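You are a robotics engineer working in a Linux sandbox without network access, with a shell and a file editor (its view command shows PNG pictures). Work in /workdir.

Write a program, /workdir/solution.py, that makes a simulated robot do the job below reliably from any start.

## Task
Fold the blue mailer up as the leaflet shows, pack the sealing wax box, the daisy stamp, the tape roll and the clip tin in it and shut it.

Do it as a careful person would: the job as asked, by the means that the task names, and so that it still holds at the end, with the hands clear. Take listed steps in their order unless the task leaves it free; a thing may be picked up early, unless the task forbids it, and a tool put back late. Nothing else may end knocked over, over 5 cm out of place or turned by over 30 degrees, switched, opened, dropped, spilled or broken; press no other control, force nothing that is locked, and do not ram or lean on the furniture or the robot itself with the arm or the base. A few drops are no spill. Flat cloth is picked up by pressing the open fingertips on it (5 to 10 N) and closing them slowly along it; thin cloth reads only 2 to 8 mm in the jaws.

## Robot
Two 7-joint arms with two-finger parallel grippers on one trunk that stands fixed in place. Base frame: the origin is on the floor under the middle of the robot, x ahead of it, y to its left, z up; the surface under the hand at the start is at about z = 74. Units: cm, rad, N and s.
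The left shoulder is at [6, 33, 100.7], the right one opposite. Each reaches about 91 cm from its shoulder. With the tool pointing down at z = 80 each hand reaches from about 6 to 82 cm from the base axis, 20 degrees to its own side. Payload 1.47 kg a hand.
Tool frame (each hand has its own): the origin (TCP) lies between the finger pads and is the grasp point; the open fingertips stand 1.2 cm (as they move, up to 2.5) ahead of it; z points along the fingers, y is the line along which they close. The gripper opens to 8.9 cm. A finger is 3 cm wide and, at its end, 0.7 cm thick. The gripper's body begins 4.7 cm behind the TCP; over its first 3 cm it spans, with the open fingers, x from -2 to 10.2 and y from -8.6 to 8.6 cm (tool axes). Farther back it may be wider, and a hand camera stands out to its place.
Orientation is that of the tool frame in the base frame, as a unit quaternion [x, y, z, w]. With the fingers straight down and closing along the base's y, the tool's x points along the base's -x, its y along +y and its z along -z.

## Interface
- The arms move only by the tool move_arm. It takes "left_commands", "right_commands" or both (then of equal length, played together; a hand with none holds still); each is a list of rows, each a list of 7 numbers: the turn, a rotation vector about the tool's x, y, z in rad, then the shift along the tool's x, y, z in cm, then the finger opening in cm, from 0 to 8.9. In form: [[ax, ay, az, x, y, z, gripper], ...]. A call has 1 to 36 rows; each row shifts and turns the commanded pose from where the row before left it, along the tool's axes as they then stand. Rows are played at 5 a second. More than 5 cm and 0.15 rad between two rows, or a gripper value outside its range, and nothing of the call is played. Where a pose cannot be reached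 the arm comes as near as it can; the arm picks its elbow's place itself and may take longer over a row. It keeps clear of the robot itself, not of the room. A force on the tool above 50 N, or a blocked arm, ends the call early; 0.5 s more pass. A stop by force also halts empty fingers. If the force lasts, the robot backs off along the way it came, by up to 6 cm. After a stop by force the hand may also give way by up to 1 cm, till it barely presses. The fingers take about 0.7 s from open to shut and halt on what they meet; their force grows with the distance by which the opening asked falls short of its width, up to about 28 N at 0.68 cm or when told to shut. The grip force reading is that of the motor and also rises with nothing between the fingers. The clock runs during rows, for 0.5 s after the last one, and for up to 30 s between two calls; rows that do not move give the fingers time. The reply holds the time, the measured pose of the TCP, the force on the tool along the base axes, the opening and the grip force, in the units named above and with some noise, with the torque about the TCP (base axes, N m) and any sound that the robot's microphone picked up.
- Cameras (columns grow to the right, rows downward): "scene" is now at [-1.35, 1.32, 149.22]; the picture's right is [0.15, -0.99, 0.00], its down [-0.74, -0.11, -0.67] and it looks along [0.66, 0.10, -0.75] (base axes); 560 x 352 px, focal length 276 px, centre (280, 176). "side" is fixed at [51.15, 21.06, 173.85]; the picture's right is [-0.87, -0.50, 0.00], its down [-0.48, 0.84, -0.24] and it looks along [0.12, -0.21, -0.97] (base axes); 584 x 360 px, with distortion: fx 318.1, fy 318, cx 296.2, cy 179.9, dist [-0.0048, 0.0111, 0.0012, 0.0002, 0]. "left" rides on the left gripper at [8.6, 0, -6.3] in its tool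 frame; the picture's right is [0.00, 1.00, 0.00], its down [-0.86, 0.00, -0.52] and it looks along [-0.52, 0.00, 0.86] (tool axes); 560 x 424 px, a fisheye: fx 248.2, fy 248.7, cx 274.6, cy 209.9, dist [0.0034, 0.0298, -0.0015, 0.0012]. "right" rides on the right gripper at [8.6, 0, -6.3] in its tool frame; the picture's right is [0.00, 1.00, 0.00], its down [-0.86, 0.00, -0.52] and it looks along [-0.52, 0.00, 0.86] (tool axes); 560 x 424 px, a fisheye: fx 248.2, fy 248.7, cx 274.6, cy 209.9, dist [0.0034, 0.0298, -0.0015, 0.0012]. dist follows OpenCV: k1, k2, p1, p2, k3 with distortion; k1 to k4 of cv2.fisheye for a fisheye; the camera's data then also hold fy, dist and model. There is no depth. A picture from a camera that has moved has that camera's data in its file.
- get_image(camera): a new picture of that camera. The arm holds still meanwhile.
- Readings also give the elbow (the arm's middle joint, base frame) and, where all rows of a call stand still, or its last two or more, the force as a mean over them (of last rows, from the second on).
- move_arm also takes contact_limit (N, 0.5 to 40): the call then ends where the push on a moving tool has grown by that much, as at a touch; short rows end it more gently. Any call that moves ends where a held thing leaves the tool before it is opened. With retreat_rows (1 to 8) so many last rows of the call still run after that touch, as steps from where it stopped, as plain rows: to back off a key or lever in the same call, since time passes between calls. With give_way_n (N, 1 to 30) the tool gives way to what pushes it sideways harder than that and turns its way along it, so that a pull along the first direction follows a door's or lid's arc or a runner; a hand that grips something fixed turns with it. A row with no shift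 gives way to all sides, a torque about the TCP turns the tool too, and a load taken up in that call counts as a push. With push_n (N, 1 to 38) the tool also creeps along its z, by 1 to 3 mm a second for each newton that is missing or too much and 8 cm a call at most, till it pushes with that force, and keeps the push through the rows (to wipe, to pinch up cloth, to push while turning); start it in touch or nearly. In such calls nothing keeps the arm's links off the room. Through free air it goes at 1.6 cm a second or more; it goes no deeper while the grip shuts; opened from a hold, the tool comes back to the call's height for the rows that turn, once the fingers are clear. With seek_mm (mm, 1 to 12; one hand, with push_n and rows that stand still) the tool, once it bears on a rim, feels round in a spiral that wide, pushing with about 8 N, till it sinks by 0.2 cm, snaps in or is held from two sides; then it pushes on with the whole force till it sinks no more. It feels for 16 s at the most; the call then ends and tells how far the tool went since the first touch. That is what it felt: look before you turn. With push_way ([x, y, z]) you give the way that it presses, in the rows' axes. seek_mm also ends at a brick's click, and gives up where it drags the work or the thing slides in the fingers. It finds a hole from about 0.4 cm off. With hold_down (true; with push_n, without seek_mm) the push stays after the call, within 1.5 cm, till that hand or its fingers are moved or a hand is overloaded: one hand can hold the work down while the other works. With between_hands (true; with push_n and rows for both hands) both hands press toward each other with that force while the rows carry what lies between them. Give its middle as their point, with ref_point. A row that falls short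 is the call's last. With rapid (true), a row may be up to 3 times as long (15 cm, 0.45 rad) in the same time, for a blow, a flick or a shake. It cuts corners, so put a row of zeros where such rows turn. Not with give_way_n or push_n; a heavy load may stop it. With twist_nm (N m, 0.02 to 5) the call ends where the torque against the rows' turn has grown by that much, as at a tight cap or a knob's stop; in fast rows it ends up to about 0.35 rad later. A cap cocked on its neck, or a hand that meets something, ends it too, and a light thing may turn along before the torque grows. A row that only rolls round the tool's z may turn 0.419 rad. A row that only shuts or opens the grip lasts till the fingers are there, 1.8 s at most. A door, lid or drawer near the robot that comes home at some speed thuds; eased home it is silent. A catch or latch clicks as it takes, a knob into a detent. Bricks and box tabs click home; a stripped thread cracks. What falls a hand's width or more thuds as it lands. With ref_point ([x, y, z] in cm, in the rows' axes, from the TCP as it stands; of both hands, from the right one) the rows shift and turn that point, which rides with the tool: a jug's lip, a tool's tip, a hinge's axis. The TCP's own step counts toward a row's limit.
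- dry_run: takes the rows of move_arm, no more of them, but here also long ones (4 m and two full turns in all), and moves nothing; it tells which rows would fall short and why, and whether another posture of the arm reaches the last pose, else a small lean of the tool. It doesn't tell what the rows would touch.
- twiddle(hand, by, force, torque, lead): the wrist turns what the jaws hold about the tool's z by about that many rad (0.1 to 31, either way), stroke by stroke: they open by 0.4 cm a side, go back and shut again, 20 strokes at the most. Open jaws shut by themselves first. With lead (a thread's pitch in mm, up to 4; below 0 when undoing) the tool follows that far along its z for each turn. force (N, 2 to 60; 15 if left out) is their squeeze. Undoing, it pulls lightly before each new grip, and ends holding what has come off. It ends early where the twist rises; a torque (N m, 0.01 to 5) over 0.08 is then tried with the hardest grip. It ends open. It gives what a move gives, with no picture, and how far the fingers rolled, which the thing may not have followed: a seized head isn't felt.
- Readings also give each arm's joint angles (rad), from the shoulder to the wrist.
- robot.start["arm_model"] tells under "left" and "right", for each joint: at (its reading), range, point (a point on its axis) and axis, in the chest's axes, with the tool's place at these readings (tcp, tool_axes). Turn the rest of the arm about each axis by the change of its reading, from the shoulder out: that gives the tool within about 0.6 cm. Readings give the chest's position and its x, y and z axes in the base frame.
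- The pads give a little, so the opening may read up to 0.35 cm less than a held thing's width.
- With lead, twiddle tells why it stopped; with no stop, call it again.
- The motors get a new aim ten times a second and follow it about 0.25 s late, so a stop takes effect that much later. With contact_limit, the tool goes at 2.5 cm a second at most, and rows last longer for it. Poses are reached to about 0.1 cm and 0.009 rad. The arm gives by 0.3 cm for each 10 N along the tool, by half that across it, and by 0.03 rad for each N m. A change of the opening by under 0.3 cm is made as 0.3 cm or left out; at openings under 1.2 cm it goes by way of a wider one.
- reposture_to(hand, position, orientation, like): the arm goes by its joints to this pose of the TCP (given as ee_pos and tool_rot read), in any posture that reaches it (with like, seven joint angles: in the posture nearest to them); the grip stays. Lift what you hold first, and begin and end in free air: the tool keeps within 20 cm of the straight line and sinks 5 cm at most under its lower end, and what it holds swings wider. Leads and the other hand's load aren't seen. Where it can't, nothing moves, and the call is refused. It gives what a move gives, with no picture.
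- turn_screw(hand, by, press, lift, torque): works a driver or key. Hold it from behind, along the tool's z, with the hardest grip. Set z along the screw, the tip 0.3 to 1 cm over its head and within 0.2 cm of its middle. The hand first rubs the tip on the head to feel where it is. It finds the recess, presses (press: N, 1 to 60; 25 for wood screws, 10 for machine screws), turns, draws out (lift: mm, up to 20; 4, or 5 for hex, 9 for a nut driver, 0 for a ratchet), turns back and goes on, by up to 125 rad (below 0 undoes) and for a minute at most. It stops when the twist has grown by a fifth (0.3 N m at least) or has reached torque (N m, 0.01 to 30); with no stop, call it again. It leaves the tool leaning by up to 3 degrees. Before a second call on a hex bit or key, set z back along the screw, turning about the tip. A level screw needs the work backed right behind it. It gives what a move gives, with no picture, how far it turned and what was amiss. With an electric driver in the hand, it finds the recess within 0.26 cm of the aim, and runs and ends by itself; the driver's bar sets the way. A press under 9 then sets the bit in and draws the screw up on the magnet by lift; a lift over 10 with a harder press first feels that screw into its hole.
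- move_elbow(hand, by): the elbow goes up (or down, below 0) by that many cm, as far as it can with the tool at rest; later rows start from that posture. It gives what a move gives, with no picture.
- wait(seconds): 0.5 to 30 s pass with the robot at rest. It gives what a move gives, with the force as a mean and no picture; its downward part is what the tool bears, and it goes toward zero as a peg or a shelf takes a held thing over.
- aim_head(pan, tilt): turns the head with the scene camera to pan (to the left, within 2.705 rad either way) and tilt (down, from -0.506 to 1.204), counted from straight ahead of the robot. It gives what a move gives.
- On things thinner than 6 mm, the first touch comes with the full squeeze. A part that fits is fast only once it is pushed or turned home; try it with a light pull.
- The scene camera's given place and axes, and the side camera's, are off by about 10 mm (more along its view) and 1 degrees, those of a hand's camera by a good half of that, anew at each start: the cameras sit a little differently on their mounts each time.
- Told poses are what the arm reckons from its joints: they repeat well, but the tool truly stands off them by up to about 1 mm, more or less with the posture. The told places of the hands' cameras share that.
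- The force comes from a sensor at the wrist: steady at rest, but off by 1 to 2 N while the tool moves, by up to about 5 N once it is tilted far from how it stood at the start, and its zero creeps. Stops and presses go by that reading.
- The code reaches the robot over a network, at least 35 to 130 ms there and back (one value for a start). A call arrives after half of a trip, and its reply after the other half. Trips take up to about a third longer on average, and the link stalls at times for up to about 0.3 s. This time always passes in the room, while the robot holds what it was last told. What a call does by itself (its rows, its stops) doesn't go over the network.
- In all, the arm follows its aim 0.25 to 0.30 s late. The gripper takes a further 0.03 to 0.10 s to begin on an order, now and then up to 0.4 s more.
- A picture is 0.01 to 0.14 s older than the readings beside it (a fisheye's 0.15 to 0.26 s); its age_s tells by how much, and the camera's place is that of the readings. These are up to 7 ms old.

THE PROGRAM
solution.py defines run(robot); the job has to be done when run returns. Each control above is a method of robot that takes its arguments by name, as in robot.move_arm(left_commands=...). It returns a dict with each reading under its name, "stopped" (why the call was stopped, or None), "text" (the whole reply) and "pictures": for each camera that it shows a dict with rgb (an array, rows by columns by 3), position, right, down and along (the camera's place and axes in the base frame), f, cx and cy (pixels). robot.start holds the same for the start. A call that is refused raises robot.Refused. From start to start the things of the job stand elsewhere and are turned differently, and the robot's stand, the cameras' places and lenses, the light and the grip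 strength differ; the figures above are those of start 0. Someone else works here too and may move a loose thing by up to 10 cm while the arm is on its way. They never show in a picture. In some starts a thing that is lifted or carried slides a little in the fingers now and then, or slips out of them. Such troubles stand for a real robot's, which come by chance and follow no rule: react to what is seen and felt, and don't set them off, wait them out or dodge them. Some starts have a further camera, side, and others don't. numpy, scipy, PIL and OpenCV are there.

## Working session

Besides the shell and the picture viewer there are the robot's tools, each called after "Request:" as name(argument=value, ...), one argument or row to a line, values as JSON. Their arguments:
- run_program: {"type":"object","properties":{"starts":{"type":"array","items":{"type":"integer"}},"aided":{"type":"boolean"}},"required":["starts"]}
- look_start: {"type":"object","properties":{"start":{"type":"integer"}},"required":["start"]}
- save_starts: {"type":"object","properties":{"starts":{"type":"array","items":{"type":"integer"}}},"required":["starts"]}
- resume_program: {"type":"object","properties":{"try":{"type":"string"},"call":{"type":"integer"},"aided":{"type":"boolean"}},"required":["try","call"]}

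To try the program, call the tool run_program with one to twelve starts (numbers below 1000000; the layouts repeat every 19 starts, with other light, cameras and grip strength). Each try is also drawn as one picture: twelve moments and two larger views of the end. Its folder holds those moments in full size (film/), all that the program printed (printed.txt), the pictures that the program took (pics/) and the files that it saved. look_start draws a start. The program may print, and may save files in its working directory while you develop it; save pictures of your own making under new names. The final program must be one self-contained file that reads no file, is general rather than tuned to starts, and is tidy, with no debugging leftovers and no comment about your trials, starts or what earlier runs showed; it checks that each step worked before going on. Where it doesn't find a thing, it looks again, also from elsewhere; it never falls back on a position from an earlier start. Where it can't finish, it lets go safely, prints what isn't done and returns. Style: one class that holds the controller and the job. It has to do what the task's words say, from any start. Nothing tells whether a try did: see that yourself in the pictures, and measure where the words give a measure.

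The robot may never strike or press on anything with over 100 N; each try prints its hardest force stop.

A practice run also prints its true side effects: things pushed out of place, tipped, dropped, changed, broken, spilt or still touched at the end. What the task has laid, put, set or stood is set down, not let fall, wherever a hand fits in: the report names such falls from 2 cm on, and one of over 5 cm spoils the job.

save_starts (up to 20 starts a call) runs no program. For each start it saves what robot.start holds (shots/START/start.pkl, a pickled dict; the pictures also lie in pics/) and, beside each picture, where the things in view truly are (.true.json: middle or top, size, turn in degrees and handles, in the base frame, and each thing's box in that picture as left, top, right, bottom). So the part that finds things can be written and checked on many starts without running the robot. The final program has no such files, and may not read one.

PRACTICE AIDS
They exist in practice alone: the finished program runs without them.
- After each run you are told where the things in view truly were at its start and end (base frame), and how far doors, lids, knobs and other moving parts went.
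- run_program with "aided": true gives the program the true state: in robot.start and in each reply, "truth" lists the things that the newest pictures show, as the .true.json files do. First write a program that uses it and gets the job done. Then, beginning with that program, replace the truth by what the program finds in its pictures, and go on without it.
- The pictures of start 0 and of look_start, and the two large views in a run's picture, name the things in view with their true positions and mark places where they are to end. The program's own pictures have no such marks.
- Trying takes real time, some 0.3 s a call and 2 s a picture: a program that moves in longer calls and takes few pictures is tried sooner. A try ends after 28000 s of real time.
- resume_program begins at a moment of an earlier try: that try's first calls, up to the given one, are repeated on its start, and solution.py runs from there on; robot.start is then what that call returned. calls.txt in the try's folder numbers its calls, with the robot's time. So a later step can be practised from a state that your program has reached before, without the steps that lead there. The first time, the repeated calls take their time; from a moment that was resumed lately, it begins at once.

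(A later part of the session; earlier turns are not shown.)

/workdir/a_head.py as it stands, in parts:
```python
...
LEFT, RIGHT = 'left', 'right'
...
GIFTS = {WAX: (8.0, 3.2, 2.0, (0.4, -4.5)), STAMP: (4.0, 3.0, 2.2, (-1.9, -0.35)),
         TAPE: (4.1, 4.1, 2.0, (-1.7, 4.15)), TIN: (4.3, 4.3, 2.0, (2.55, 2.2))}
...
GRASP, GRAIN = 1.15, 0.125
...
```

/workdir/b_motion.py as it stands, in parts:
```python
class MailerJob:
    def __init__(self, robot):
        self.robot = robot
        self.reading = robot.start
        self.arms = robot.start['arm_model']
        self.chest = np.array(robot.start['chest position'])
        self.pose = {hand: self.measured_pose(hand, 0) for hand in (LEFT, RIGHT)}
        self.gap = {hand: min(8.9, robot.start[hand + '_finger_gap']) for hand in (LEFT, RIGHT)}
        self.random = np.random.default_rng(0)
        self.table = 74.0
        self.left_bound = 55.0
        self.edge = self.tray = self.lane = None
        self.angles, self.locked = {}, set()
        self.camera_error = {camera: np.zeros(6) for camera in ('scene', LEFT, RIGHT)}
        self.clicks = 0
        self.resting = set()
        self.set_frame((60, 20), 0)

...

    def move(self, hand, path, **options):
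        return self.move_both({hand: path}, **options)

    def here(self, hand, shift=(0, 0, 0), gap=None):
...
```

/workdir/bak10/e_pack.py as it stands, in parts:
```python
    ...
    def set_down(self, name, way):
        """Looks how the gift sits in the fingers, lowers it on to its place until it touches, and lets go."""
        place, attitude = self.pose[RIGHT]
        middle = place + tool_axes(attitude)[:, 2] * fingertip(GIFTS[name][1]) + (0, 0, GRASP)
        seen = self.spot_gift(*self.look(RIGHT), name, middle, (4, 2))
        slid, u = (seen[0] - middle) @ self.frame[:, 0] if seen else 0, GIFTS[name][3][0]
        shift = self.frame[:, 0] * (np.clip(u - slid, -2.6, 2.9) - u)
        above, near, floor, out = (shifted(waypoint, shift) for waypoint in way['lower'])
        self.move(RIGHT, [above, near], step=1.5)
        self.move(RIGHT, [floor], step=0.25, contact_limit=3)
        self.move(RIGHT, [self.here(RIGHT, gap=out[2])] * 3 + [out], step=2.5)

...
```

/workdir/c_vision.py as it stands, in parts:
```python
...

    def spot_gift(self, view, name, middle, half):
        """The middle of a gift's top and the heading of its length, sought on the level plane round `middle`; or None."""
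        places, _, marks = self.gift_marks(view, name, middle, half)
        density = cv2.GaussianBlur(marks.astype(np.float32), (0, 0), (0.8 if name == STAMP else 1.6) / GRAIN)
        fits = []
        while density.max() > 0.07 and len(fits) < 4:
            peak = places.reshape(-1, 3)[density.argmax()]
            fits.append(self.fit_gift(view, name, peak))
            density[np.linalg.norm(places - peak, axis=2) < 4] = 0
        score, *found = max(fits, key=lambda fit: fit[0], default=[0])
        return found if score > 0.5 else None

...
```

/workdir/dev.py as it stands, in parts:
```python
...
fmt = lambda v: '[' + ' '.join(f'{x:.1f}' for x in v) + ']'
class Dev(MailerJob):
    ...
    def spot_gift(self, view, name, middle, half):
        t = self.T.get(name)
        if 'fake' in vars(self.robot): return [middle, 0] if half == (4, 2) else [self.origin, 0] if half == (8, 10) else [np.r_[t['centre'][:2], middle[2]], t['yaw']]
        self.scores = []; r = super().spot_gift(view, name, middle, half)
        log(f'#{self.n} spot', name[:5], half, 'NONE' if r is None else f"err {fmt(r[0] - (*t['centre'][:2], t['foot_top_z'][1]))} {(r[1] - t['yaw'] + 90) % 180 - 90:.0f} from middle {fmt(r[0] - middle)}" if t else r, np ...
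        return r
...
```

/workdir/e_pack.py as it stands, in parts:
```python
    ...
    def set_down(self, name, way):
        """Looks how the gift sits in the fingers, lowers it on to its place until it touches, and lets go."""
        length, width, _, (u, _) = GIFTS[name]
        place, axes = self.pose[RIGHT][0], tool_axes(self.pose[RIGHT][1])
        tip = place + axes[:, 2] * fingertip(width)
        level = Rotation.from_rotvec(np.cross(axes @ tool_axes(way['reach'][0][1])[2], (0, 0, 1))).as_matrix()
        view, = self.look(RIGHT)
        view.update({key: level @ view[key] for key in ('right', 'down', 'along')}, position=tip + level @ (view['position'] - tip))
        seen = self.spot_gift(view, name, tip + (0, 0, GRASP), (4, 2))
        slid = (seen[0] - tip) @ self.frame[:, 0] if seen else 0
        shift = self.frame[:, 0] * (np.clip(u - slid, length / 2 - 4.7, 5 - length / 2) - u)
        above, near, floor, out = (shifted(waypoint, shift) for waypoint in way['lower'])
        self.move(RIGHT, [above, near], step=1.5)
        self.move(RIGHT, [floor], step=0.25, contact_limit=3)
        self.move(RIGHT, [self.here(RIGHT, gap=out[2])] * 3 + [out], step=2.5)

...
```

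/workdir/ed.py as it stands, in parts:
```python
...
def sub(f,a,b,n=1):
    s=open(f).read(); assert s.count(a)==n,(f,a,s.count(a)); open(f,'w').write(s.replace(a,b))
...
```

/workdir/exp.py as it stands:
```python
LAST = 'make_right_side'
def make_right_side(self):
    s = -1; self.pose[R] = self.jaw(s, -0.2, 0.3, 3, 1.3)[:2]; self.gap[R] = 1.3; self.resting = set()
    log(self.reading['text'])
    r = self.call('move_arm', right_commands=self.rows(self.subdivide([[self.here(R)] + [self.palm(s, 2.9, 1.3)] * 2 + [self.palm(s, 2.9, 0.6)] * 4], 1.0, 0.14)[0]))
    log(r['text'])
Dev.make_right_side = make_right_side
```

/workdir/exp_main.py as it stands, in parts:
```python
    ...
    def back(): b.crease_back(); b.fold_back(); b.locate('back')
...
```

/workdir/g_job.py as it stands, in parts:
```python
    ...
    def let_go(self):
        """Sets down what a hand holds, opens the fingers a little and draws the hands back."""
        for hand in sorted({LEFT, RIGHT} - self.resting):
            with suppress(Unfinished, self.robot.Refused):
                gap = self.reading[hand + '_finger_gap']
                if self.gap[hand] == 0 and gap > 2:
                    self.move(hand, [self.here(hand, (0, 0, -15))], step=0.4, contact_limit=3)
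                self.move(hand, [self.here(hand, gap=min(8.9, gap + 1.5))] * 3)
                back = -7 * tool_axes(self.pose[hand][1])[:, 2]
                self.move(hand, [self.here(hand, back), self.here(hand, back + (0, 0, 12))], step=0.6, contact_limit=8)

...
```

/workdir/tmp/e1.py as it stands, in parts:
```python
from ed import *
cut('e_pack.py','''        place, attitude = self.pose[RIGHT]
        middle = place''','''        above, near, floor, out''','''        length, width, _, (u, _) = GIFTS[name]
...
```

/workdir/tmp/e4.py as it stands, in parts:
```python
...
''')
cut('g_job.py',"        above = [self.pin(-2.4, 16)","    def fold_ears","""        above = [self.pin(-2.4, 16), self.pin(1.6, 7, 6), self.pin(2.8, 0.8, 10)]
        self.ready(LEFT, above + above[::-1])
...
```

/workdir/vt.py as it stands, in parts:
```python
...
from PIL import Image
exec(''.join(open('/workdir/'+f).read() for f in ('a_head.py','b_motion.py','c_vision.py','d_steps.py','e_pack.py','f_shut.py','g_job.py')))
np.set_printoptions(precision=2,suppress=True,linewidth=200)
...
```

```bash
cd /workdir && echo "LAST = 'shut'" > exp.py && ./mk && python3 an.py 058 | grep -v "roll_over\|fold_front\|start3[14]" | cut -c1-220; grep -h ^END runs/058*/log.txt | cut -c1-110
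```

```text
== 058_start21 
   #202 take: R[4.6 -31.3 6.5] F[-0.5 -0.0 0.3] g5.64 | [-0.0 0.1 0.1] y1 t0  <seali [61.6 -16.6 75.4] t0>
   counts {'take': 5}
== 058_start22 
   counts {}
== 058_start23 
   #56 locate [54.5 22.0 5.9] err [0.0 0.0 -0.1] [0.15 1.  ]  t=101
   counts {'slide': 6}
== 058_start29 
   #245 take: R[3.4 -23.4 6.6] F[0.1 -0.0 -0.1] g6.47 | [-0.1 -0.0 0.1] y-0 t0  <tape  [57.8 -12.1 75.4] t0>
   #247 spot tape  (4, 4) NONE [] ([57.8, -13.5, 75.4], -90.0, 0)
   #248 take: R[3.4 -23.4 13.6] F[0.1 -0.2 -0.4] g6.47 | [-0.1 -0.0 0.1] y-0 t0  <tape  [57.8 -13.5 75.4] t0>
   counts {'take': 5}
   STOP Traceback (most recent call last): |   File "solution.py", line 1277, in run |     step() |     ~~~~^^ |   File "solution.py", line 1394, in go |     log(f'== {name} after call {self.n}'); step() |               
   #156 let_go: R[-2.4 -8.8 19.6] F[1.4 0.4 0.6] g2.77 | [-3.1 0.5 0.0] y-6 t0 Rinner 61, Rwall top 52, Rback ear 87
   counts {}
== 058_start33 
   #47 rest left off 0.4 None
   #82 rest left off 0.5 None
   counts {}
   #36 spot seali (22, 26) NONE [0.33] ([77.6, -8.6, 75.4], -24.0, 0)
   #81 fold_back: R[2.6 -4.8 2.8] F[6.1 0.3 14.9] | [-0.2 0.4 0.1] y5 t0 Rback ear -30, lid -30, back 152
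   !! stopped in row 31 (left hand): the force on the tool passed its limit at 50 N (the readings are from after the stop); the command
   REFUSED reposture_to it found no way there; nothing moved
   REFUSED reposture_to it found no way there; nothing moved
   REFUSED reposture_to it found no way there; nothing moved
   REFUSED reposture_to it found no way there; nothing moved
   REFUSED reposture_to it found no way there; nothing moved
   REFUSED reposture_to it found no way there; nothing moved
   REFUSED reposture_to it found no way there; nothing moved
   REFUSED reposture_to it found no way there; nothing moved
   STOP     ~~~~^^^^^^^^^^^^ |   File "solution.py", line 813, in fold_ear |     self.ready(hand, near + over + back) |     ~~~~~~~~~~^^^^^^^^^^^^^^^^^^^^^^^^^^ |   File "solution.py", line 316, in ready |     self.repos
   #114 let_go: R[-3.4 -27.4 42.1] F[-0.3 -0.2 -0.1] g1.48 | [-0.6 0.1 0.1] y1 t0 
   !! right hand out of reach, approached as far as the arm can: row 21 (row 21: the arm is stretched; short by 0.7 cm and 0.0 rad) ['[0.1 0.2 -0.2 1.9 0.4 1.2 1.2]', '[0
   counts {}
== 058_start36 
   #71 rest left off 0.5 None
   counts {'drag_to_edge': 1}
== 058_start37 
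   #82 rest left off 0.6 None
   counts {'drag_to_edge': 1}
== 058_start38 
   counts {}
== 058_start66 
   counts {}
== 058_start73 
   counts {}
END {'left lid wing': 94.8, 'lid': 91.4, 'right lid wing': 92.8, 'tuck': 88.1} 717.0
END {'left lid wing': 93.7, 'lid': 91.4, 'right lid wing': 95.6, 'tuck': 88.1} 695.1
END {'left lid wing': 94.7, 'lid': 91.5, 'right lid wing': 95.3, 'tuck': 88.1} 712.5
END {'left lid wing': 95.4, 'lid': 91.4, 'right lid wing': 94.4, 'tuck': 88.1} 702.4
END {'left lid wing': 0.0, 'lid': -7.6, 'right lid wing': 1.2, 'tuck': 1.4} 333.4
END {'right lid wing': 95.3, 'left lid wing': 95.4, 'lid': 91.4, 'tuck': 88.1} 705.8
END {'left lid wing': 0.0, 'lid': -17.9, 'right lid wing': 1.4, 'tuck': -0.0} 235.8
END {'left lid wing': 93.7, 'lid': 91.5, 'right lid wing': 94.1, 'tuck': 88.0} 720.6
END {'left lid wing': 93.6, 'lid': 91.3, 'right lid wing': 94.9, 'tuck': 88.2} 710.0
END {'left lid wing': 94.4, 'lid': 91.5, 'right lid wing': 94.7, 'tuck': 88.1} 691.4
END {'left lid wing': 95.7, 'lid': 91.5, 'right lid wing': 94.7, 'tuck': 88.1} 714.0
END {'left lid wing': 95.6, 'lid': 91.0, 'right lid wing': 94.4, 'tuck': 88.5} 699.4
```

```bash
cd /workdir && for g in seali daisy "tape " "clip "; do echo "$g"; grep -h "spot $g (4, 2)" runs/058*/log.txt | sed -E 's/.*err (\[[^]]*\]).*middle (\[[^]]*\]) \[([0-9.]*).*, ([0-9]+)\)$/\1 s\3 t\4/' | tr '\n' ';'; echo; done; grep -A8 "#5[0-9] slide" runs/058_start23/log.txt | head -0; sed -n '/^== make_back/,/crease_back/p' runs/058_start23/log.txt | grep -v ready | cut -c1-170
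```

```text
seali
[-0.4 0.2 -0.0] s0.86 t0;[-0.2 -0.0 0.0] s0.94 t0;[-0.4 0.0 -0.0] s0.89 t0;[-0.0 0.1 -0.0] s0.91 t0;[-0.7 0.2 0.2] s0.86 t0;[-0.1 0.0 -0.0] s0.93 t0;[0.0 0.2 0.0] s0.92 t0;[-0.2 0.2 -0.5] s0.89 t8;[-0.3 0.1 0.0] s0.9 t0;[-0.0 0.2 -0.0] s0.93 t0;
daisy
[-0.1 0.1 -0.1] s0.92 t0;[-0.2 0.1 0.0] s0.89 t0;[-0.3 0.1 -0.0] s0.92 t0;[-0.3 0.1 0.1] s0.96 t0;[-0.3 0.1 0.1] s0.95 t0;[-0.2 0.1 0.1] s0.9 t0;[-0.1 0.2 -0.1] s0.96 t0;[-0.4 0.2 0.1] s0.91 t0;[-0.1 0.1 -0.1] s0.88 t0;[-0.2 0.1 -0.0] s0.94 t1;
tape 
[-0.3 0.1 0.1] s0.9 t0;[-0.1 0.0 0.0] s0.96 t0;[-0.5 -0.0 0.2] s0.93 t0;[0.1 0.1 -0.0] s0.97 t0;[0.1 0.1 0.0] s0.94 t0;[-0.2 0.0 0.2] s0.95 t0;[-0.3 0.2 0.1] s0.9 t0;[0.1 0.2 0.0] s0.96 t0;[-0.3 0.1 0.1] s0.92 t0;[-0.1 0.1 0.1] s0.96 t0;
clip 
[0.2 0.0 -0.1] s1. t0;[-0.2 -0.0 0.2] s1. t0;[-0.1 0.2 0.1] s1. t0;[0.3 0.1 -0.0] s1. t0;[-0.0 0.1 0.1] s1. t0;[0.3 0.1 -0.0] s1. t0;[0.1 0.1 0.0] s1. t0;[-0.0 0.2 0.1] s1. t0;[0.2 0.1 -0.1] s1. t1;[0.1 0.2 0.1] s1. t0;
== make_back after call 41
#44 slide: L[0.1 15.6 1.0] F[0.5 0.1 1.1] R[20.7 -0.2 1.7] F[-0.1 -0.1 -0.3] | [10.3 7.7 0.1] y50 t0 
#45 slide: L[0.1 15.6 0.4] F[-2.5 -2.1 10.0] R[20.8 -0.1 1.0] F[-0.4 -0.5 3.9] | [10.4 7.7 0.1] y50 t0 
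#46 slide: L[0.4 12.9 11.9] F[0.3 -0.2 0.8] R[-0.2 -12.8 12.6] F[0.1 0.1 -0.2] | [5.4 1.5 0.1] y23 t0 
#56 locate [54.5 22.0 5.9] err [0.0 0.0 -0.1] [0.15 1.  ]  t=101
#59 slide: L[0.6 12.0 1.1] F[0.8 0.2 0.8] R[8.5 -12.4 1.7] F[0.4 -0.1 -0.1] | [4.3 -0.3 0.1] y17 t0 
#60 slide: L[0.7 12.0 0.4] F[-2.0 -0.9 9.6] R[8.4 -12.4 1.0] F[-1.7 -2.8 7.6] | [4.4 -0.3 0.1] y17 t0 
#61 slide: L[0.3 12.9 12.0] F[0.5 -0.2 0.8] R[-0.0 -12.7 12.5] F[0.2 0.2 0.0] | [1.4 -0.0 0.1] y5 t0 
#67 locate [51.7 22.8 -5.5] err [-0.0 0.0 0.5] [1.]  t=124
#70 slide: L[0.2 12.7 1.0] F[1.1 -0.0 1.6] R[1.5 -12.7 1.7] F[0.1 -0.2 0.1] | [0.8 -0.0 0.1] y3 t0 
#71 slide: L[0.3 12.8 0.4] F[-2.3 -1.0 11.0] R[1.5 -12.7 1.0] F[-1.7 -2.6 7.1] | [0.8 0.1 0.1] y3 t0 
#72 slide: L[0.3 12.7 12.0] F[0.6 -0.1 0.9] R[0.0 -12.8 12.7] F[0.1 0.1 -0.1] | [0.4 0.1 0.1] y2 t0 
#78 locate [51.4 22.9 -6.9] err [0.0 -0.0 0.1] [1.]  t=145
```

```bash
cd /workdir && cat > tmp/e5.py <<'EOF'
from ed import *
sub('c_vision.py',"def spot_gift(self, view, name, middle, half):","def spot_gift(self, view, name, middle, half, least=0.5):")
sub('c_vision.py',"return found if score > 0.5 else None","return found if score > least else None")
sub('dev.py',"def spot_gift(self, view, name, middle, half):","def spot_gift(self, view, name, middle, half, least=0.5):")
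sub('dev.py',"super().spot_gift(view, name, middle, half)","super().spot_gift(view, name, middle, half, least)")
sub('dev.py',"if t else r, np.array","if t else f'at {fmt(r[0])} {r[1]:.0f} from middle {fmt(r[0] - middle)}', np.array")
sub('e_pack.py',"tip + (0, 0, GRASP), (4, 2))","tip + (0, 0, GRASP), (4, 2), least=0.75)")
sub('e_pack.py',"np.clip(u - slid, length / 2 - 4.7, 5 - length / 2)","np.clip(u - slid, -2.6, 2.9)")
sub('e_pack.py',"length, width, _, (u, _) = GIFTS[name]\n        place, axes","_, width, _, (u, _) = GIFTS[name]\n        place, axes")
sub('b_motion.py',"""    def move(self, hand, path, **options):
""","""    def move(self, hand, path, **options):
        self.working = hand
""")
sub('b_motion.py',"        self.resting = set()\n","        self.resting, self.working = set(), RIGHT\n")
sub('g_job.py',"for hand in sorted({LEFT, RIGHT} - self.resting):","for hand in sorted({LEFT, RIGHT} - self.resting, key=lambda hand: hand != self.working):")
sub('g_job.py','opens the fingers a little and draws the hands back."""','opens the fingers a little and draws the hands back, the working one first."""')
EOF
PYTHONPATH=. python3 tmp/e5.py && ./mk && S='[(47.8,20),(52.8,29)]' python3 dry.py nothing
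```

```text
cost: miss room ease wall inner low other | in out
The mailer is folded, packed and shut.
The mailer is folded, packed and shut.
```

Request:
run_program(
  starts=[100,101,102,103,104,105,106,107,108,109,110,111],
)

```text
start 100: the program ran to its end; ended at 739 s after 368 calls; force stops 0; side effects: none; picture: runs/062_start100/film.png
truly, at the start (base frame, cm): blue mailer middle [62.6, 28.7, 74.1], turned -87.0 degrees; sealing wax box middle [65.2, -7.4, 75.4], turned 79.0 degrees; blue mailer inside top [63.0, 28.8, 74.2], turned -87.0 degrees; daisy stamp middle [71.8, -18.8, 75.5], turned -14.0 degrees; tape roll middle [63.9, -17.8, 75.4], turned -7.0 degrees; clip tin middle [73.2, -7.9, 75.4], turned 8.0 degrees; blue mailer front wall middle [54.2, 28.3, 74.1], turned to -0.0 degrees (shut 90.0, open 0.0); blue mailer right front ear middle [54.9, 17.0, 74.1], turned to -0.0 degrees (shut 90.0, open 0.0); blue mailer left front ear middle [53.8, 39.6, 74.1], turned to -0.0 degrees (shut 90.0, open 0.0); blue mailer right outer wall middle [63.2, 16.8, 74.1], turned to -0.0 degrees (shut 90.0, open 0.0); blue mailer right wall top middle [63.4, 13.7, 74.1], turned to 0.0 degrees (shut 90.0, open 0.0); blue mailer left outer wall middle [62.0, 40.7, 74.1], turned to -0.0 degrees (shut 90.0, open 0.0); blue mailer right inner wall middle [63.5, 10.7, 74.1], turned to 0.0 degrees (shut 90.0, open 0.0); blue mailer left wall top middle [61.9, 43.8, 74.1], turned to 0.0 degrees (shut 90.0, open 0.0); blue mailer left inner wall middle [61.7, 46.8, 74.1], turned to 0.0 degrees (shut 90.0, open 0.0); blue mailer back wall middle [71.1, 29.2, 74.1], turned to -0.0 degrees (shut 90.0, open 0.0)
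truly, at the end (base frame, cm): blue mailer middle [62.1, 14.8, 74.1], turned -91.0 degrees; sealing wax box middle [62.3, 10.0, 75.2], turned 1.0 degrees; blue mailer inside top [62.5, 14.8, 74.2], turned -91.0 degrees; daisy stamp middle [60.9, 14.3, 75.3], turned -1.0 degrees; tape roll middle [60.5, 19.0, 75.2], turned -2.0 degrees; clip tin middle [64.7, 17.0, 75.2], turned -38.0 degrees; blue mailer right wall top middle [61.9, 6.0, 79.8], turned to 94.6 degrees (shut 90.0, open 0.0); blue mailer left wall top middle [62.3, 23.7, 79.8], turned to 88.1 degrees (shut 90.0, open 0.0); blue mailer right front ear middle [58.8, 6.1, 76.8], turned to 89.5 degrees (shut 90.0, open 0.0); blue mailer left front ear middle [59.2, 23.8, 76.8], turned to 89.5 degrees (shut 90.0, open 0.0); blue mailer right lid wing middle [61.9, 6.8, 77.5], turned to 94.4 degrees (shut 90.0, open 0.0); blue mailer right outer wall middle [61.9, 5.7, 77.0], turned to 89.6 degrees (shut 90.0, open 0.0); blue mailer left lid wing middle [62.3, 22.8, 77.5], turned to 96.4 degrees (shut 90.0, open 0.0); blue mailer left outer wall middle [62.4, 23.9, 77.0], turned to 89.5 degrees (shut 90.0, open 0.0); blue mailer right inner wall middle [61.9, 6.2, 77.0], turned to 85.5 degrees (shut 90.0, open 0.0); blue mailer left inner wall middle [62.3, 23.4, 77.0], turned to 91.1 degrees (shut 90.0, open 0.0)
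truly, parts that move: blue mailer front wall turns from 90 (shut) to 0 (open) degrees: -0 at the start, -0 to 158.1 on the way, 89.5 at the end; blue mailer right front ear turns from 90 (shut) to 0 (open) degrees: -0 at the start, -61.2 to 161.9 on the way, 89.5 at the end; blue mailer left front ear turns from 90 (shut) to 0 (open) degrees: -0 at the start, -61.2 to 163.7 on the way, 89.5 at the end; blue mailer right outer wall turns from 90 (shut) to 0 (open) degrees: -0 at the start, -0 to 90.4 on the way, 89.6 at the end; blue mailer right wall top turns from 90 (shut) to 0 (open) degrees: 0 at the start, 0 to 102.5 on the way, 94.6 at the end; blue mailer left outer wall turns from 90 (shut) to 0 (open) degrees: -0 at the start, -0 to 90.4 on the way, 89.5 at the end; blue mailer right inner wall turns from 90 (shut) to 0 (open) degrees: 0 at the start, 0 to 106.2 on the way, 85.5 at the end; blue mailer left wall top turns from 90 (shut) to 0 (open) degrees: 0 at the start, 0 to 102.4 on the way, 88.1 at the end
The mailer is folded, packed and shut.

start 101: the program ran to its end; ended at 733 s after 358 calls; force stops 0; side effects: none; picture: runs/062_start101/film.png
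truly, at the start (base frame, cm): blue mailer middle [58.5, 24.5, 74.1], turned -72.0 degrees; sealing wax box middle [59.5, -13.0, 75.4], turned 86.0 degrees; blue mailer inside top [58.9, 24.6, 74.2], turned -72.0 degrees; daisy stamp middle [67.5, -23.5, 75.5], turned -7.0 degrees; tape roll middle [59.5, -23.5, 75.4], turned 0.0 degrees; clip tin middle [67.5, -12.5, 75.4], turned 15.0 degrees; blue mailer front wall middle [50.5, 21.9, 74.1], turned to 0.0 degrees (shut 90.0, open 0.0); blue mailer right front ear middle [54.0, 11.2, 74.1], turned to -0.0 degrees (shut 90.0, open 0.0); blue mailer left front ear middle [47.1, 32.7, 74.1], turned to -0.0 degrees (shut 90.0, open 0.0); blue mailer right outer wall middle [62.1, 13.1, 74.1], turned to -0.0 degrees (shut 90.0, open 0.0); gift tray middle [63.5, -17.5, 74.6], turned 0.0 degrees; blue mailer left outer wall middle [54.8, 35.9, 74.1], turned to -0.0 degrees (shut 90.0, open 0.0); blue mailer right wall top middle [63.1, 10.2, 74.1], turned to 0.0 degrees (shut 90.0, open 0.0); blue mailer left wall top middle [53.9, 38.8, 74.1], turned to 0.0 degrees (shut 90.0, open 0.0); blue mailer right inner wall middle [64.0, 7.3, 74.1], turned to 0.0 degrees (shut 90.0, open 0.0); blue mailer back wall middle [66.5, 27.1, 74.1], turned to -0.0 degrees (shut 90.0, open 0.0)
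truly, at the end (base frame, cm): blue mailer middle [57.1, 14.5, 74.1], turned -90.0 degrees; sealing wax box middle [57.7, 9.7, 75.2], turned 2.0 degrees; blue mailer inside top [57.5, 14.5, 74.2], turned -90.0 degrees; daisy stamp middle [56.3, 13.7, 75.3], turned 2.0 degrees; tape roll middle [55.7, 18.5, 75.2], turned 38.0 degrees; clip tin middle [59.7, 16.7, 76.2], turned 18.0 degrees; blue mailer left wall top middle [57.1, 23.3, 79.8], turned to 87.9 degrees (shut 90.0, open 0.0); blue mailer right wall top middle [57.1, 5.6, 79.8], turned to 90.1 degrees (shut 90.0, open 0.0); blue mailer left front ear middle [53.9, 23.3, 76.8], turned to 89.5 degrees (shut 90.0, open 0.0); blue mailer left lid wing middle [57.1, 22.5, 77.5], turned to 96.6 degrees (shut 90.0, open 0.0); blue mailer left outer wall middle [57.1, 23.6, 77.0], turned to 89.5 degrees (shut 90.0, open 0.0); blue mailer right front ear middle [53.9, 5.6, 76.8], turned to 89.5 degrees (shut 90.0, open 0.0); blue mailer right lid wing middle [57.0, 6.4, 77.5], turned to 94.2 degrees (shut 90.0, open 0.0); blue mailer left inner wall middle [57.1, 23.1, 77.0], turned to 92.0 degrees (shut 90.0, open 0.0); blue mailer right outer wall middle [57.1, 5.4, 77.0], turned to 89.6 degrees (shut 90.0, open 0.0); blue mailer right inner wall middle [57.1, 5.8, 77.0], turned to 90.1 degrees (shut 90.0, open 0.0)
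truly, parts that move: blue mailer front wall turns from 90 (shut) to 0 (open) degrees: 0 at the start, 0 to 159.5 on the way, 89.4 at the end; blue mailer right front ear turns from 90 (shut) to 0 (open) degrees: -0 at the start, -66 to 160.9 on the way, 89.5 at the end; blue mailer left front ear turns from 90 (shut) to 0 (open) degrees: -0 at the start, -66 to 166.7 on the way, 89.5 at the end; blue mailer right outer wall turns from 90 (shut) to 0 (open) degrees: -0 at the start, -0 to 90.4 on the way, 89.6 at the end; blue mailer left outer wall turns from 90 (shut) to 0 (open) degrees: -0 at the start, -0 to 90.4 on the way, 89.5 at the end; blue mailer right wall top turns from 90 (shut) to 0 (open) degrees: 0 at the start, 0 to 102.4 on the way, 90.1 at the end; blue mailer left wall top turns from 90 (shut) to 0 (open) degrees: 0 at the start, 0 to 102.7 on the way, 87.9 at the end; blue mailer right inner wall turns from 90 (shut) to 0 (open) degrees: 0 at the start, 0 to 106.7 on the way, 90.1 at the end
The mailer is folded, packed and shut.

start 102: the program ran to its end; ended at 689 s after 348 calls; force stops 0; side effects: none; picture: runs/062_start102/film.png
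truly, at the start (base frame, cm): blue mailer middle [60.6, 13.0, 74.1], turned -75.0 degrees; sealing wax box middle [69.7, -21.1, 75.4], turned 11.0 degrees; blue mailer inside top [61.0, 13.1, 74.2], turned -75.0 degrees; daisy stamp middle [61.7, -31.6, 75.5], turned -82.0 degrees; tape roll middle [59.6, -23.9, 75.4], turned -75.0 degrees; clip tin middle [72.3, -28.7, 75.4], turned -60.0 degrees; blue mailer front wall middle [52.5, 10.8, 74.1], turned to 0.0 degrees (shut 90.0, open 0.0); blue mailer left front ear middle [49.7, 21.7, 74.1], turned to -0.0 degrees (shut 90.0, open 0.0); blue mailer right front ear middle [55.5, -0.1, 74.1], turned to -0.0 degrees (shut 90.0, open 0.0); blue mailer left outer wall middle [57.5, 24.5, 74.1], turned to -0.0 degrees (shut 90.0, open 0.0); blue mailer left wall top middle [56.7, 27.5, 74.1], turned to 0.0 degrees (shut 90.0, open 0.0); blue mailer left inner wall middle [55.9, 30.4, 74.1], turned to 0.0 degrees (shut 90.0, open 0.0); blue mailer right outer wall middle [63.7, 1.4, 74.1], turned to -0.0 degrees (shut 90.0, open 0.0); blue mailer back wall middle [68.8, 15.2, 74.1], turned to -0.0 degrees (shut 90.0, open 0.0); blue mailer left back ear middle [65.7, 26.0, 74.1], turned to 0.0 degrees (shut 90.0, open 0.0); blue mailer right wall top middle [64.5, -1.5, 74.1], turned to 0.0 degrees (shut 90.0, open 0.0)
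truly, at the end (base frame, cm): blue mailer middle [56.7, 6.7, 74.1], turned -91.0 degrees; sealing wax box middle [58.0, 2.1, 75.2], turned -1.0 degrees; blue mailer inside top [57.1, 6.7, 74.2], turned -91.0 degrees; daisy stamp middle [55.0, 6.2, 75.3], turned 0.0 degrees; tape roll middle [55.4, 11.0, 75.2], turned -33.0 degrees; clip tin middle [59.8, 8.9, 75.2], turned -61.0 degrees; blue mailer right wall top middle [56.6, -2.1, 79.8], turned to 89.0 degrees (shut 90.0, open 0.0); blue mailer left wall top middle [56.8, 15.6, 79.8], turned to 88.0 degrees (shut 90.0, open 0.0); blue mailer right lid wing middle [56.6, -1.3, 77.5], turned to 94.8 degrees (shut 90.0, open 0.0); blue mailer left front ear middle [53.7, 15.6, 76.8], turned to 89.5 degrees (shut 90.0, open 0.0); blue mailer left lid wing middle [56.8, 14.8, 77.5], turned to 95.0 degrees (shut 90.0, open 0.0); blue mailer right front ear middle [53.4, -2.1, 76.8], turned to 89.5 degrees (shut 90.0, open 0.0); blue mailer right outer wall middle [56.6, -2.4, 77.0], turned to 89.6 degrees (shut 90.0, open 0.0); blue mailer left outer wall middle [56.8, 15.8, 77.0], turned to 89.5 degrees (shut 90.0, open 0.0); blue mailer right inner wall middle [56.6, -1.9, 77.0], turned to 91.1 degrees (shut 90.0, open 0.0); blue mailer left inner wall middle [56.8, 15.3, 77.0], turned to 91.7 degrees (shut 90.0, open 0.0)
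truly, parts that move: blue mailer front wall turns from 90 (shut) to 0 (open) degrees: 0 at the start, 0 to 160.7 on the way, 89.5 at the end; blue mailer left front ear turns from 90 (shut) to 0 (open) degrees: -0 at the start, -71.3 to 165.4 on the way, 89.5 at the end; blue mailer right front ear turns from 90 (shut) to 0 (open) degrees: -0 at the start, -71.3 to 161.7 on the way, 89.5 at the end; blue mailer left outer wall turns from 90 (shut) to 0 (open) degrees: -0 at the start, -0 to 90.4 on the way, 89.5 at the end; blue mailer left wall top turns from 90 (shut) to 0 (open) degrees: 0 at the start, 0 to 103 on the way, 88 at the end; blue mailer left inner wall turns from 90 (shut) to 0 (open) degrees: 0 at the start, -0.1 to 97.3 on the way, 91.7 at the end; blue mailer right outer wall turns from 90 (shut) to 0 (open) degrees: -0 at the start, -0 to 90.4 on the way, 89.6 at the end; blue mailer back wall turns from 90 (shut) to 0 (open) degrees: -0 at the start, -0 to 157.8 on the way, 90.7 at the end
The mailer is folded, packed and shut.

start 103: the program ran to its end; ended at 712 s after 359 calls; force stops 0; side effects: none; picture: runs/062_start103/film.png
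truly, at the start (base frame, cm): blue mailer middle [61.8, 27.6, 74.1], turned -95.0 degrees; sealing wax box middle [71.7, -6.7, 75.4], turned 1.0 degrees; blue mailer inside top [62.2, 27.5, 74.2], turned -95.0 degrees; daisy stamp middle [61.8, -15.5, 75.5], turned -92.0 degrees; tape roll middle [61.2, -7.5, 75.4], turned -85.0 degrees; clip tin middle [72.8, -14.6, 75.4], turned -70.0 degrees; blue mailer front wall middle [53.4, 28.2, 74.1], turned to -0.0 degrees (shut 90.0, open 0.0); blue mailer right front ear middle [52.6, 17.0, 74.1], turned to -0.0 degrees (shut 90.0, open 0.0); blue mailer left front ear middle [54.4, 39.5, 74.1], turned to -0.0 degrees (shut 90.0, open 0.0); blue mailer right outer wall middle [60.8, 15.7, 74.1], turned to -0.0 degrees (shut 90.0, open 0.0); blue mailer right wall top middle [60.6, 12.6, 74.1], turned to 0.0 degrees (shut 90.0, open 0.0); blue mailer right inner wall middle [60.3, 9.6, 74.1], turned to 0.0 degrees (shut 90.0, open 0.0); blue mailer left outer wall middle [62.7, 39.5, 74.1], turned to -0.0 degrees (shut 90.0, open 0.0); blue mailer left wall top middle [63.0, 42.5, 74.1], turned to 0.0 degrees (shut 90.0, open 0.0); blue mailer back wall middle [70.2, 26.9, 74.1], turned to -0.0 degrees (shut 90.0, open 0.0); blue mailer right back ear middle [69.1, 15.6, 74.1], turned to 0.0 degrees (shut 90.0, open 0.0)
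truly, at the end (base frame, cm): blue mailer middle [61.9, 17.3, 74.1], turned -91.0 degrees; sealing wax box middle [62.1, 12.0, 75.2], turned 0.0 degrees; blue mailer inside top [62.3, 17.3, 74.2], turned -91.0 degrees; daisy stamp middle [60.4, 16.9, 75.3], turned 0.0 degrees; tape roll middle [59.7, 21.6, 75.2], turned -84.0 degrees; clip tin middle [64.6, 19.4, 75.2], turned -71.0 degrees; blue mailer right wall top middle [61.7, 8.4, 79.8], turned to 88.4 degrees (shut 90.0, open 0.0); blue mailer left wall top middle [62.1, 26.1, 79.8], turned to 88.9 degrees (shut 90.0, open 0.0); blue mailer left front ear middle [58.9, 26.2, 76.8], turned to 89.5 degrees (shut 90.0, open 0.0); blue mailer right front ear middle [58.6, 8.5, 76.8], turned to 89.5 degrees (shut 90.0, open 0.0); blue mailer left lid wing middle [62.0, 25.4, 77.5], turned to 92.0 degrees (shut 90.0, open 0.0); blue mailer right lid wing middle [61.7, 9.3, 77.5], turned to 96.5 degrees (shut 90.0, open 0.0); blue mailer right outer wall middle [61.7, 8.2, 77.0], turned to 89.6 degrees (shut 90.0, open 0.0); blue mailer left outer wall middle [62.1, 26.4, 77.0], turned to 89.6 degrees (shut 90.0, open 0.0); blue mailer right inner wall middle [61.7, 8.6, 77.0], turned to 91.7 degrees (shut 90.0, open 0.0); blue mailer left inner wall middle [62.1, 25.9, 77.0], turned to 91.2 degrees (shut 90.0, open 0.0)
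truly, parts that move: blue mailer front wall turns from 90 (shut) to 0 (open) degrees: -0 at the start, -0 to 157.8 on the way, 89.4 at the end; blue mailer right front ear turns from 90 (shut) to 0 (open) degrees: -0 at the start, -59.9 to 163.7 on the way, 89.5 at the end; blue mailer left front ear turns from 90 (shut) to 0 (open) degrees: -0 at the start, -59.9 to 167.1 on the way, 89.5 at the end; blue mailer right outer wall turns from 90 (shut) to 0 (open) degrees: -0 at the start, -0 to 90.4 on the way, 89.6 at the end; blue mailer right wall top turns from 90 (shut) to 0 (open) degrees: 0 at the start, 0 to 102.5 on the way, 88.4 at the end; blue mailer right inner wall turns from 90 (shut) to 0 (open) degrees: 0 at the start, 0 to 106.8 on the way, 91.7 at the end; blue mailer left outer wall turns from 90 (shut) to 0 (open) degrees: -0 at the start, -0 to 90.4 on the way, 89.6 at the end; blue mailer left wall top turns from 90 (shut) to 0 (open) degrees: 0 at the start, 0 to 102.4 on the way, 88.9 at the end
The mailer is folded, packed and shut.

start 104: the program ran to its end; ended at 696 s after 358 calls; force stops 0; side effects: none; picture: runs/062_start104/film.png
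truly, at the start (base frame, cm): blue mailer middle [61.1, 18.6, 74.1], turned -93.0 degrees; sealing wax box middle [70.1, -20.5, 75.4], turned -77.0 degrees; blue mailer inside top [61.5, 18.6, 74.2], turned -93.0 degrees; daisy stamp middle [59.4, -12.8, 75.5], turned -170.0 degrees; tape roll middle [67.0, -10.4, 75.4], turned -163.0 degrees; clip tin middle [62.6, -23.3, 75.4], turned -148.0 degrees; blue mailer front wall middle [52.7, 19.1, 74.1], turned to 0.0 degrees (shut 90.0, open 0.0); blue mailer right front ear middle [52.2, 7.8, 74.1], turned to -0.0 degrees (shut 90.0, open 0.0); blue mailer left front ear middle [53.5, 30.4, 74.1], turned to -0.0 degrees (shut 90.0, open 0.0); blue mailer right outer wall middle [60.4, 6.7, 74.1], turned to -0.0 degrees (shut 90.0, open 0.0); blue mailer right wall top middle [60.2, 3.6, 74.1], turned to 0.0 degrees (shut 90.0, open 0.0); blue mailer left outer wall middle [61.8, 30.6, 74.1], turned to -0.0 degrees (shut 90.0, open 0.0); blue mailer right inner wall middle [60.0, 0.6, 74.1], turned to 0.0 degrees (shut 90.0, open 0.0); gift tray middle [65.0, -17.3, 74.6], turned -163.0 degrees; blue mailer left wall top middle [62.0, 33.6, 74.1], turned to 0.0 degrees (shut 90.0, open 0.0); blue mailer back wall middle [69.5, 18.1, 74.1], turned to -0.0 degrees (shut 90.0, open 0.0)
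truly, at the end (base frame, cm): blue mailer middle [57.4, 14.7, 74.1], turned -90.0 degrees; sealing wax box middle [57.8, 10.1, 75.2], turned 1.0 degrees; blue mailer inside top [57.8, 14.7, 74.2], turned -90.0 degrees; daisy stamp middle [55.9, 14.1, 75.3], turned -179.0 degrees; tape roll middle [56.0, 19.0, 75.2], turned -163.0 degrees; clip tin middle [60.1, 17.0, 75.2], turned -148.0 degrees; blue mailer left wall top middle [57.4, 23.6, 79.8], turned to 88.4 degrees (shut 90.0, open 0.0); blue mailer right wall top middle [57.4, 5.9, 79.8], turned to 89.3 degrees (shut 90.0, open 0.0); blue mailer left front ear middle [54.2, 23.6, 76.8], turned to 89.5 degrees (shut 90.0, open 0.0); blue mailer left lid wing middle [57.3, 22.9, 77.5], turned to 93.3 degrees (shut 90.0, open 0.0); blue mailer right front ear middle [54.3, 5.9, 76.8], turned to 89.5 degrees (shut 90.0, open 0.0); blue mailer right lid wing middle [57.4, 6.7, 77.5], turned to 94.7 degrees (shut 90.0, open 0.0); blue mailer left outer wall middle [57.4, 23.8, 77.0], turned to 89.5 degrees (shut 90.0, open 0.0); blue mailer right outer wall middle [57.4, 5.6, 77.0], turned to 89.6 degrees (shut 90.0, open 0.0); blue mailer left inner wall middle [57.4, 23.4, 77.0], turned to 91.4 degrees (shut 90.0, open 0.0); blue mailer right inner wall middle [57.4, 6.1, 77.0], turned to 90.9 degrees (shut 90.0, open 0.0)
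truly, parts that move: blue mailer front wall turns from 90 (shut) to 0 (open) degrees: 0 at the start, 0 to 160.3 on the way, 89.4 at the end; blue mailer right front ear turns from 90 (shut) to 0 (open) degrees: -0 at the start, -68.9 to 161.3 on the way, 89.5 at the end; blue mailer left front ear turns from 90 (shut) to 0 (open) degrees: -0 at the start, -68.9 to 164.8 on the way, 89.5 at the end; blue mailer right outer wall turns from 90 (shut) to 0 (open) degrees: -0 at the start, -0 to 90.5 on the way, 89.6 at the end; blue mailer right wall top turns from 90 (shut) to 0 (open) degrees: 0 at the start, 0 to 102.9 on the way, 89.3 at the end; blue mailer left outer wall turns from 90 (shut) to 0 (open) degrees: -0 at the start, -0 to 90.4 on the way, 89.5 at the end; blue mailer right inner wall turns from 90 (shut) to 0 (open) degrees: 0 at the start, 0 to 103.8 on the way, 90.9 at the end; blue mailer left wall top turns from 90 (shut) to 0 (open) degrees: 0 at the start, 0 to 103.1 on the way, 88.4 at the end
The mailer is folded, packed and shut.

start 105: the program ran to its end; ended at 717 s after 378 calls; force stops 0; side effects: none; picture: runs/062_start105/film.png
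truly, at the start (base frame, cm): blue mailer middle [63.9, 24.8, 74.1], turned -93.0 degrees; sealing wax box middle [68.3, -6.2, 75.4], turned -4.0 degrees; blue mailer inside top [64.3, 24.8, 74.2], turned -93.0 degrees; daisy stamp middle [57.8, -14.1, 75.5], turned -97.0 degrees; tape roll middle [57.8, -6.1, 75.4], turned -90.0 degrees; clip tin middle [68.8, -14.2, 75.4], turned -75.0 degrees; gift tray middle [63.8, -10.2, 74.6], turned -90.0 degrees; blue mailer front wall middle [55.5, 25.3, 74.1], turned to 0.0 degrees (shut 90.0, open 0.0); blue mailer right front ear middle [55.0, 14.0, 74.1], turned to -0.0 degrees (shut 90.0, open 0.0); blue mailer right inner wall middle [62.9, 6.8, 74.1], turned to 0.0 degrees (shut 90.0, open 0.0); blue mailer left front ear middle [56.3, 36.5, 74.1], turned to -0.0 degrees (shut 90.0, open 0.0); blue mailer right wall top middle [63.1, 9.8, 74.1], turned to 0.0 degrees (shut 90.0, open 0.0); blue mailer right outer wall middle [63.3, 12.9, 74.1], turned to -0.0 degrees (shut 90.0, open 0.0); blue mailer left outer wall middle [64.6, 36.7, 74.1], turned to -0.0 degrees (shut 90.0, open 0.0)
truly, at the end (base frame, cm): blue mailer middle [57.1, 17.5, 74.1], turned -90.0 degrees; sealing wax box middle [57.5, 12.9, 75.2], turned 2.0 degrees; blue mailer inside top [57.5, 17.5, 74.2], turned -90.0 degrees; daisy stamp middle [55.4, 17.0, 75.3], turned 1.0 degrees; tape roll middle [55.1, 21.6, 75.2], turned -90.0 degrees; clip tin middle [59.7, 19.7, 75.2], turned -75.0 degrees; blue mailer right wall top middle [57.2, 8.6, 79.8], turned to 88.3 degrees (shut 90.0, open 0.0); blue mailer left wall top middle [57.1, 26.3, 79.8], turned to 88.2 degrees (shut 90.0, open 0.0); blue mailer right front ear middle [54.0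, 8.6, 76.8], turned to 89.5 degrees (shut 90.0, open 0.0); blue mailer right lid wing middle [57.1, 9.4, 77.5], turned to 94.3 degrees (shut 90.0, open 0.0); blue mailer left front ear middle [53.9, 26.3, 76.8], turned to 89.5 degrees (shut 90.0, open 0.0); blue mailer left lid wing middle [57.0, 25.5, 77.5], turned to 95.4 degrees (shut 90.0, open 0.0); blue mailer right outer wall middle [57.2, 8.4, 77.0], turned to 89.6 degrees (shut 90.0, open 0.0); blue mailer left outer wall middle [57.1, 26.6, 77.0], turned to 89.6 degrees (shut 90.0, open 0.0); blue mailer right inner wall middle [57.2, 8.8, 77.0], turned to 91.9 degrees (shut 90.0, open 0.0); blue mailer left inner wall middle [57.1, 26.1, 77.0], turned to 91.9 degrees (shut 90.0, open 0.0)
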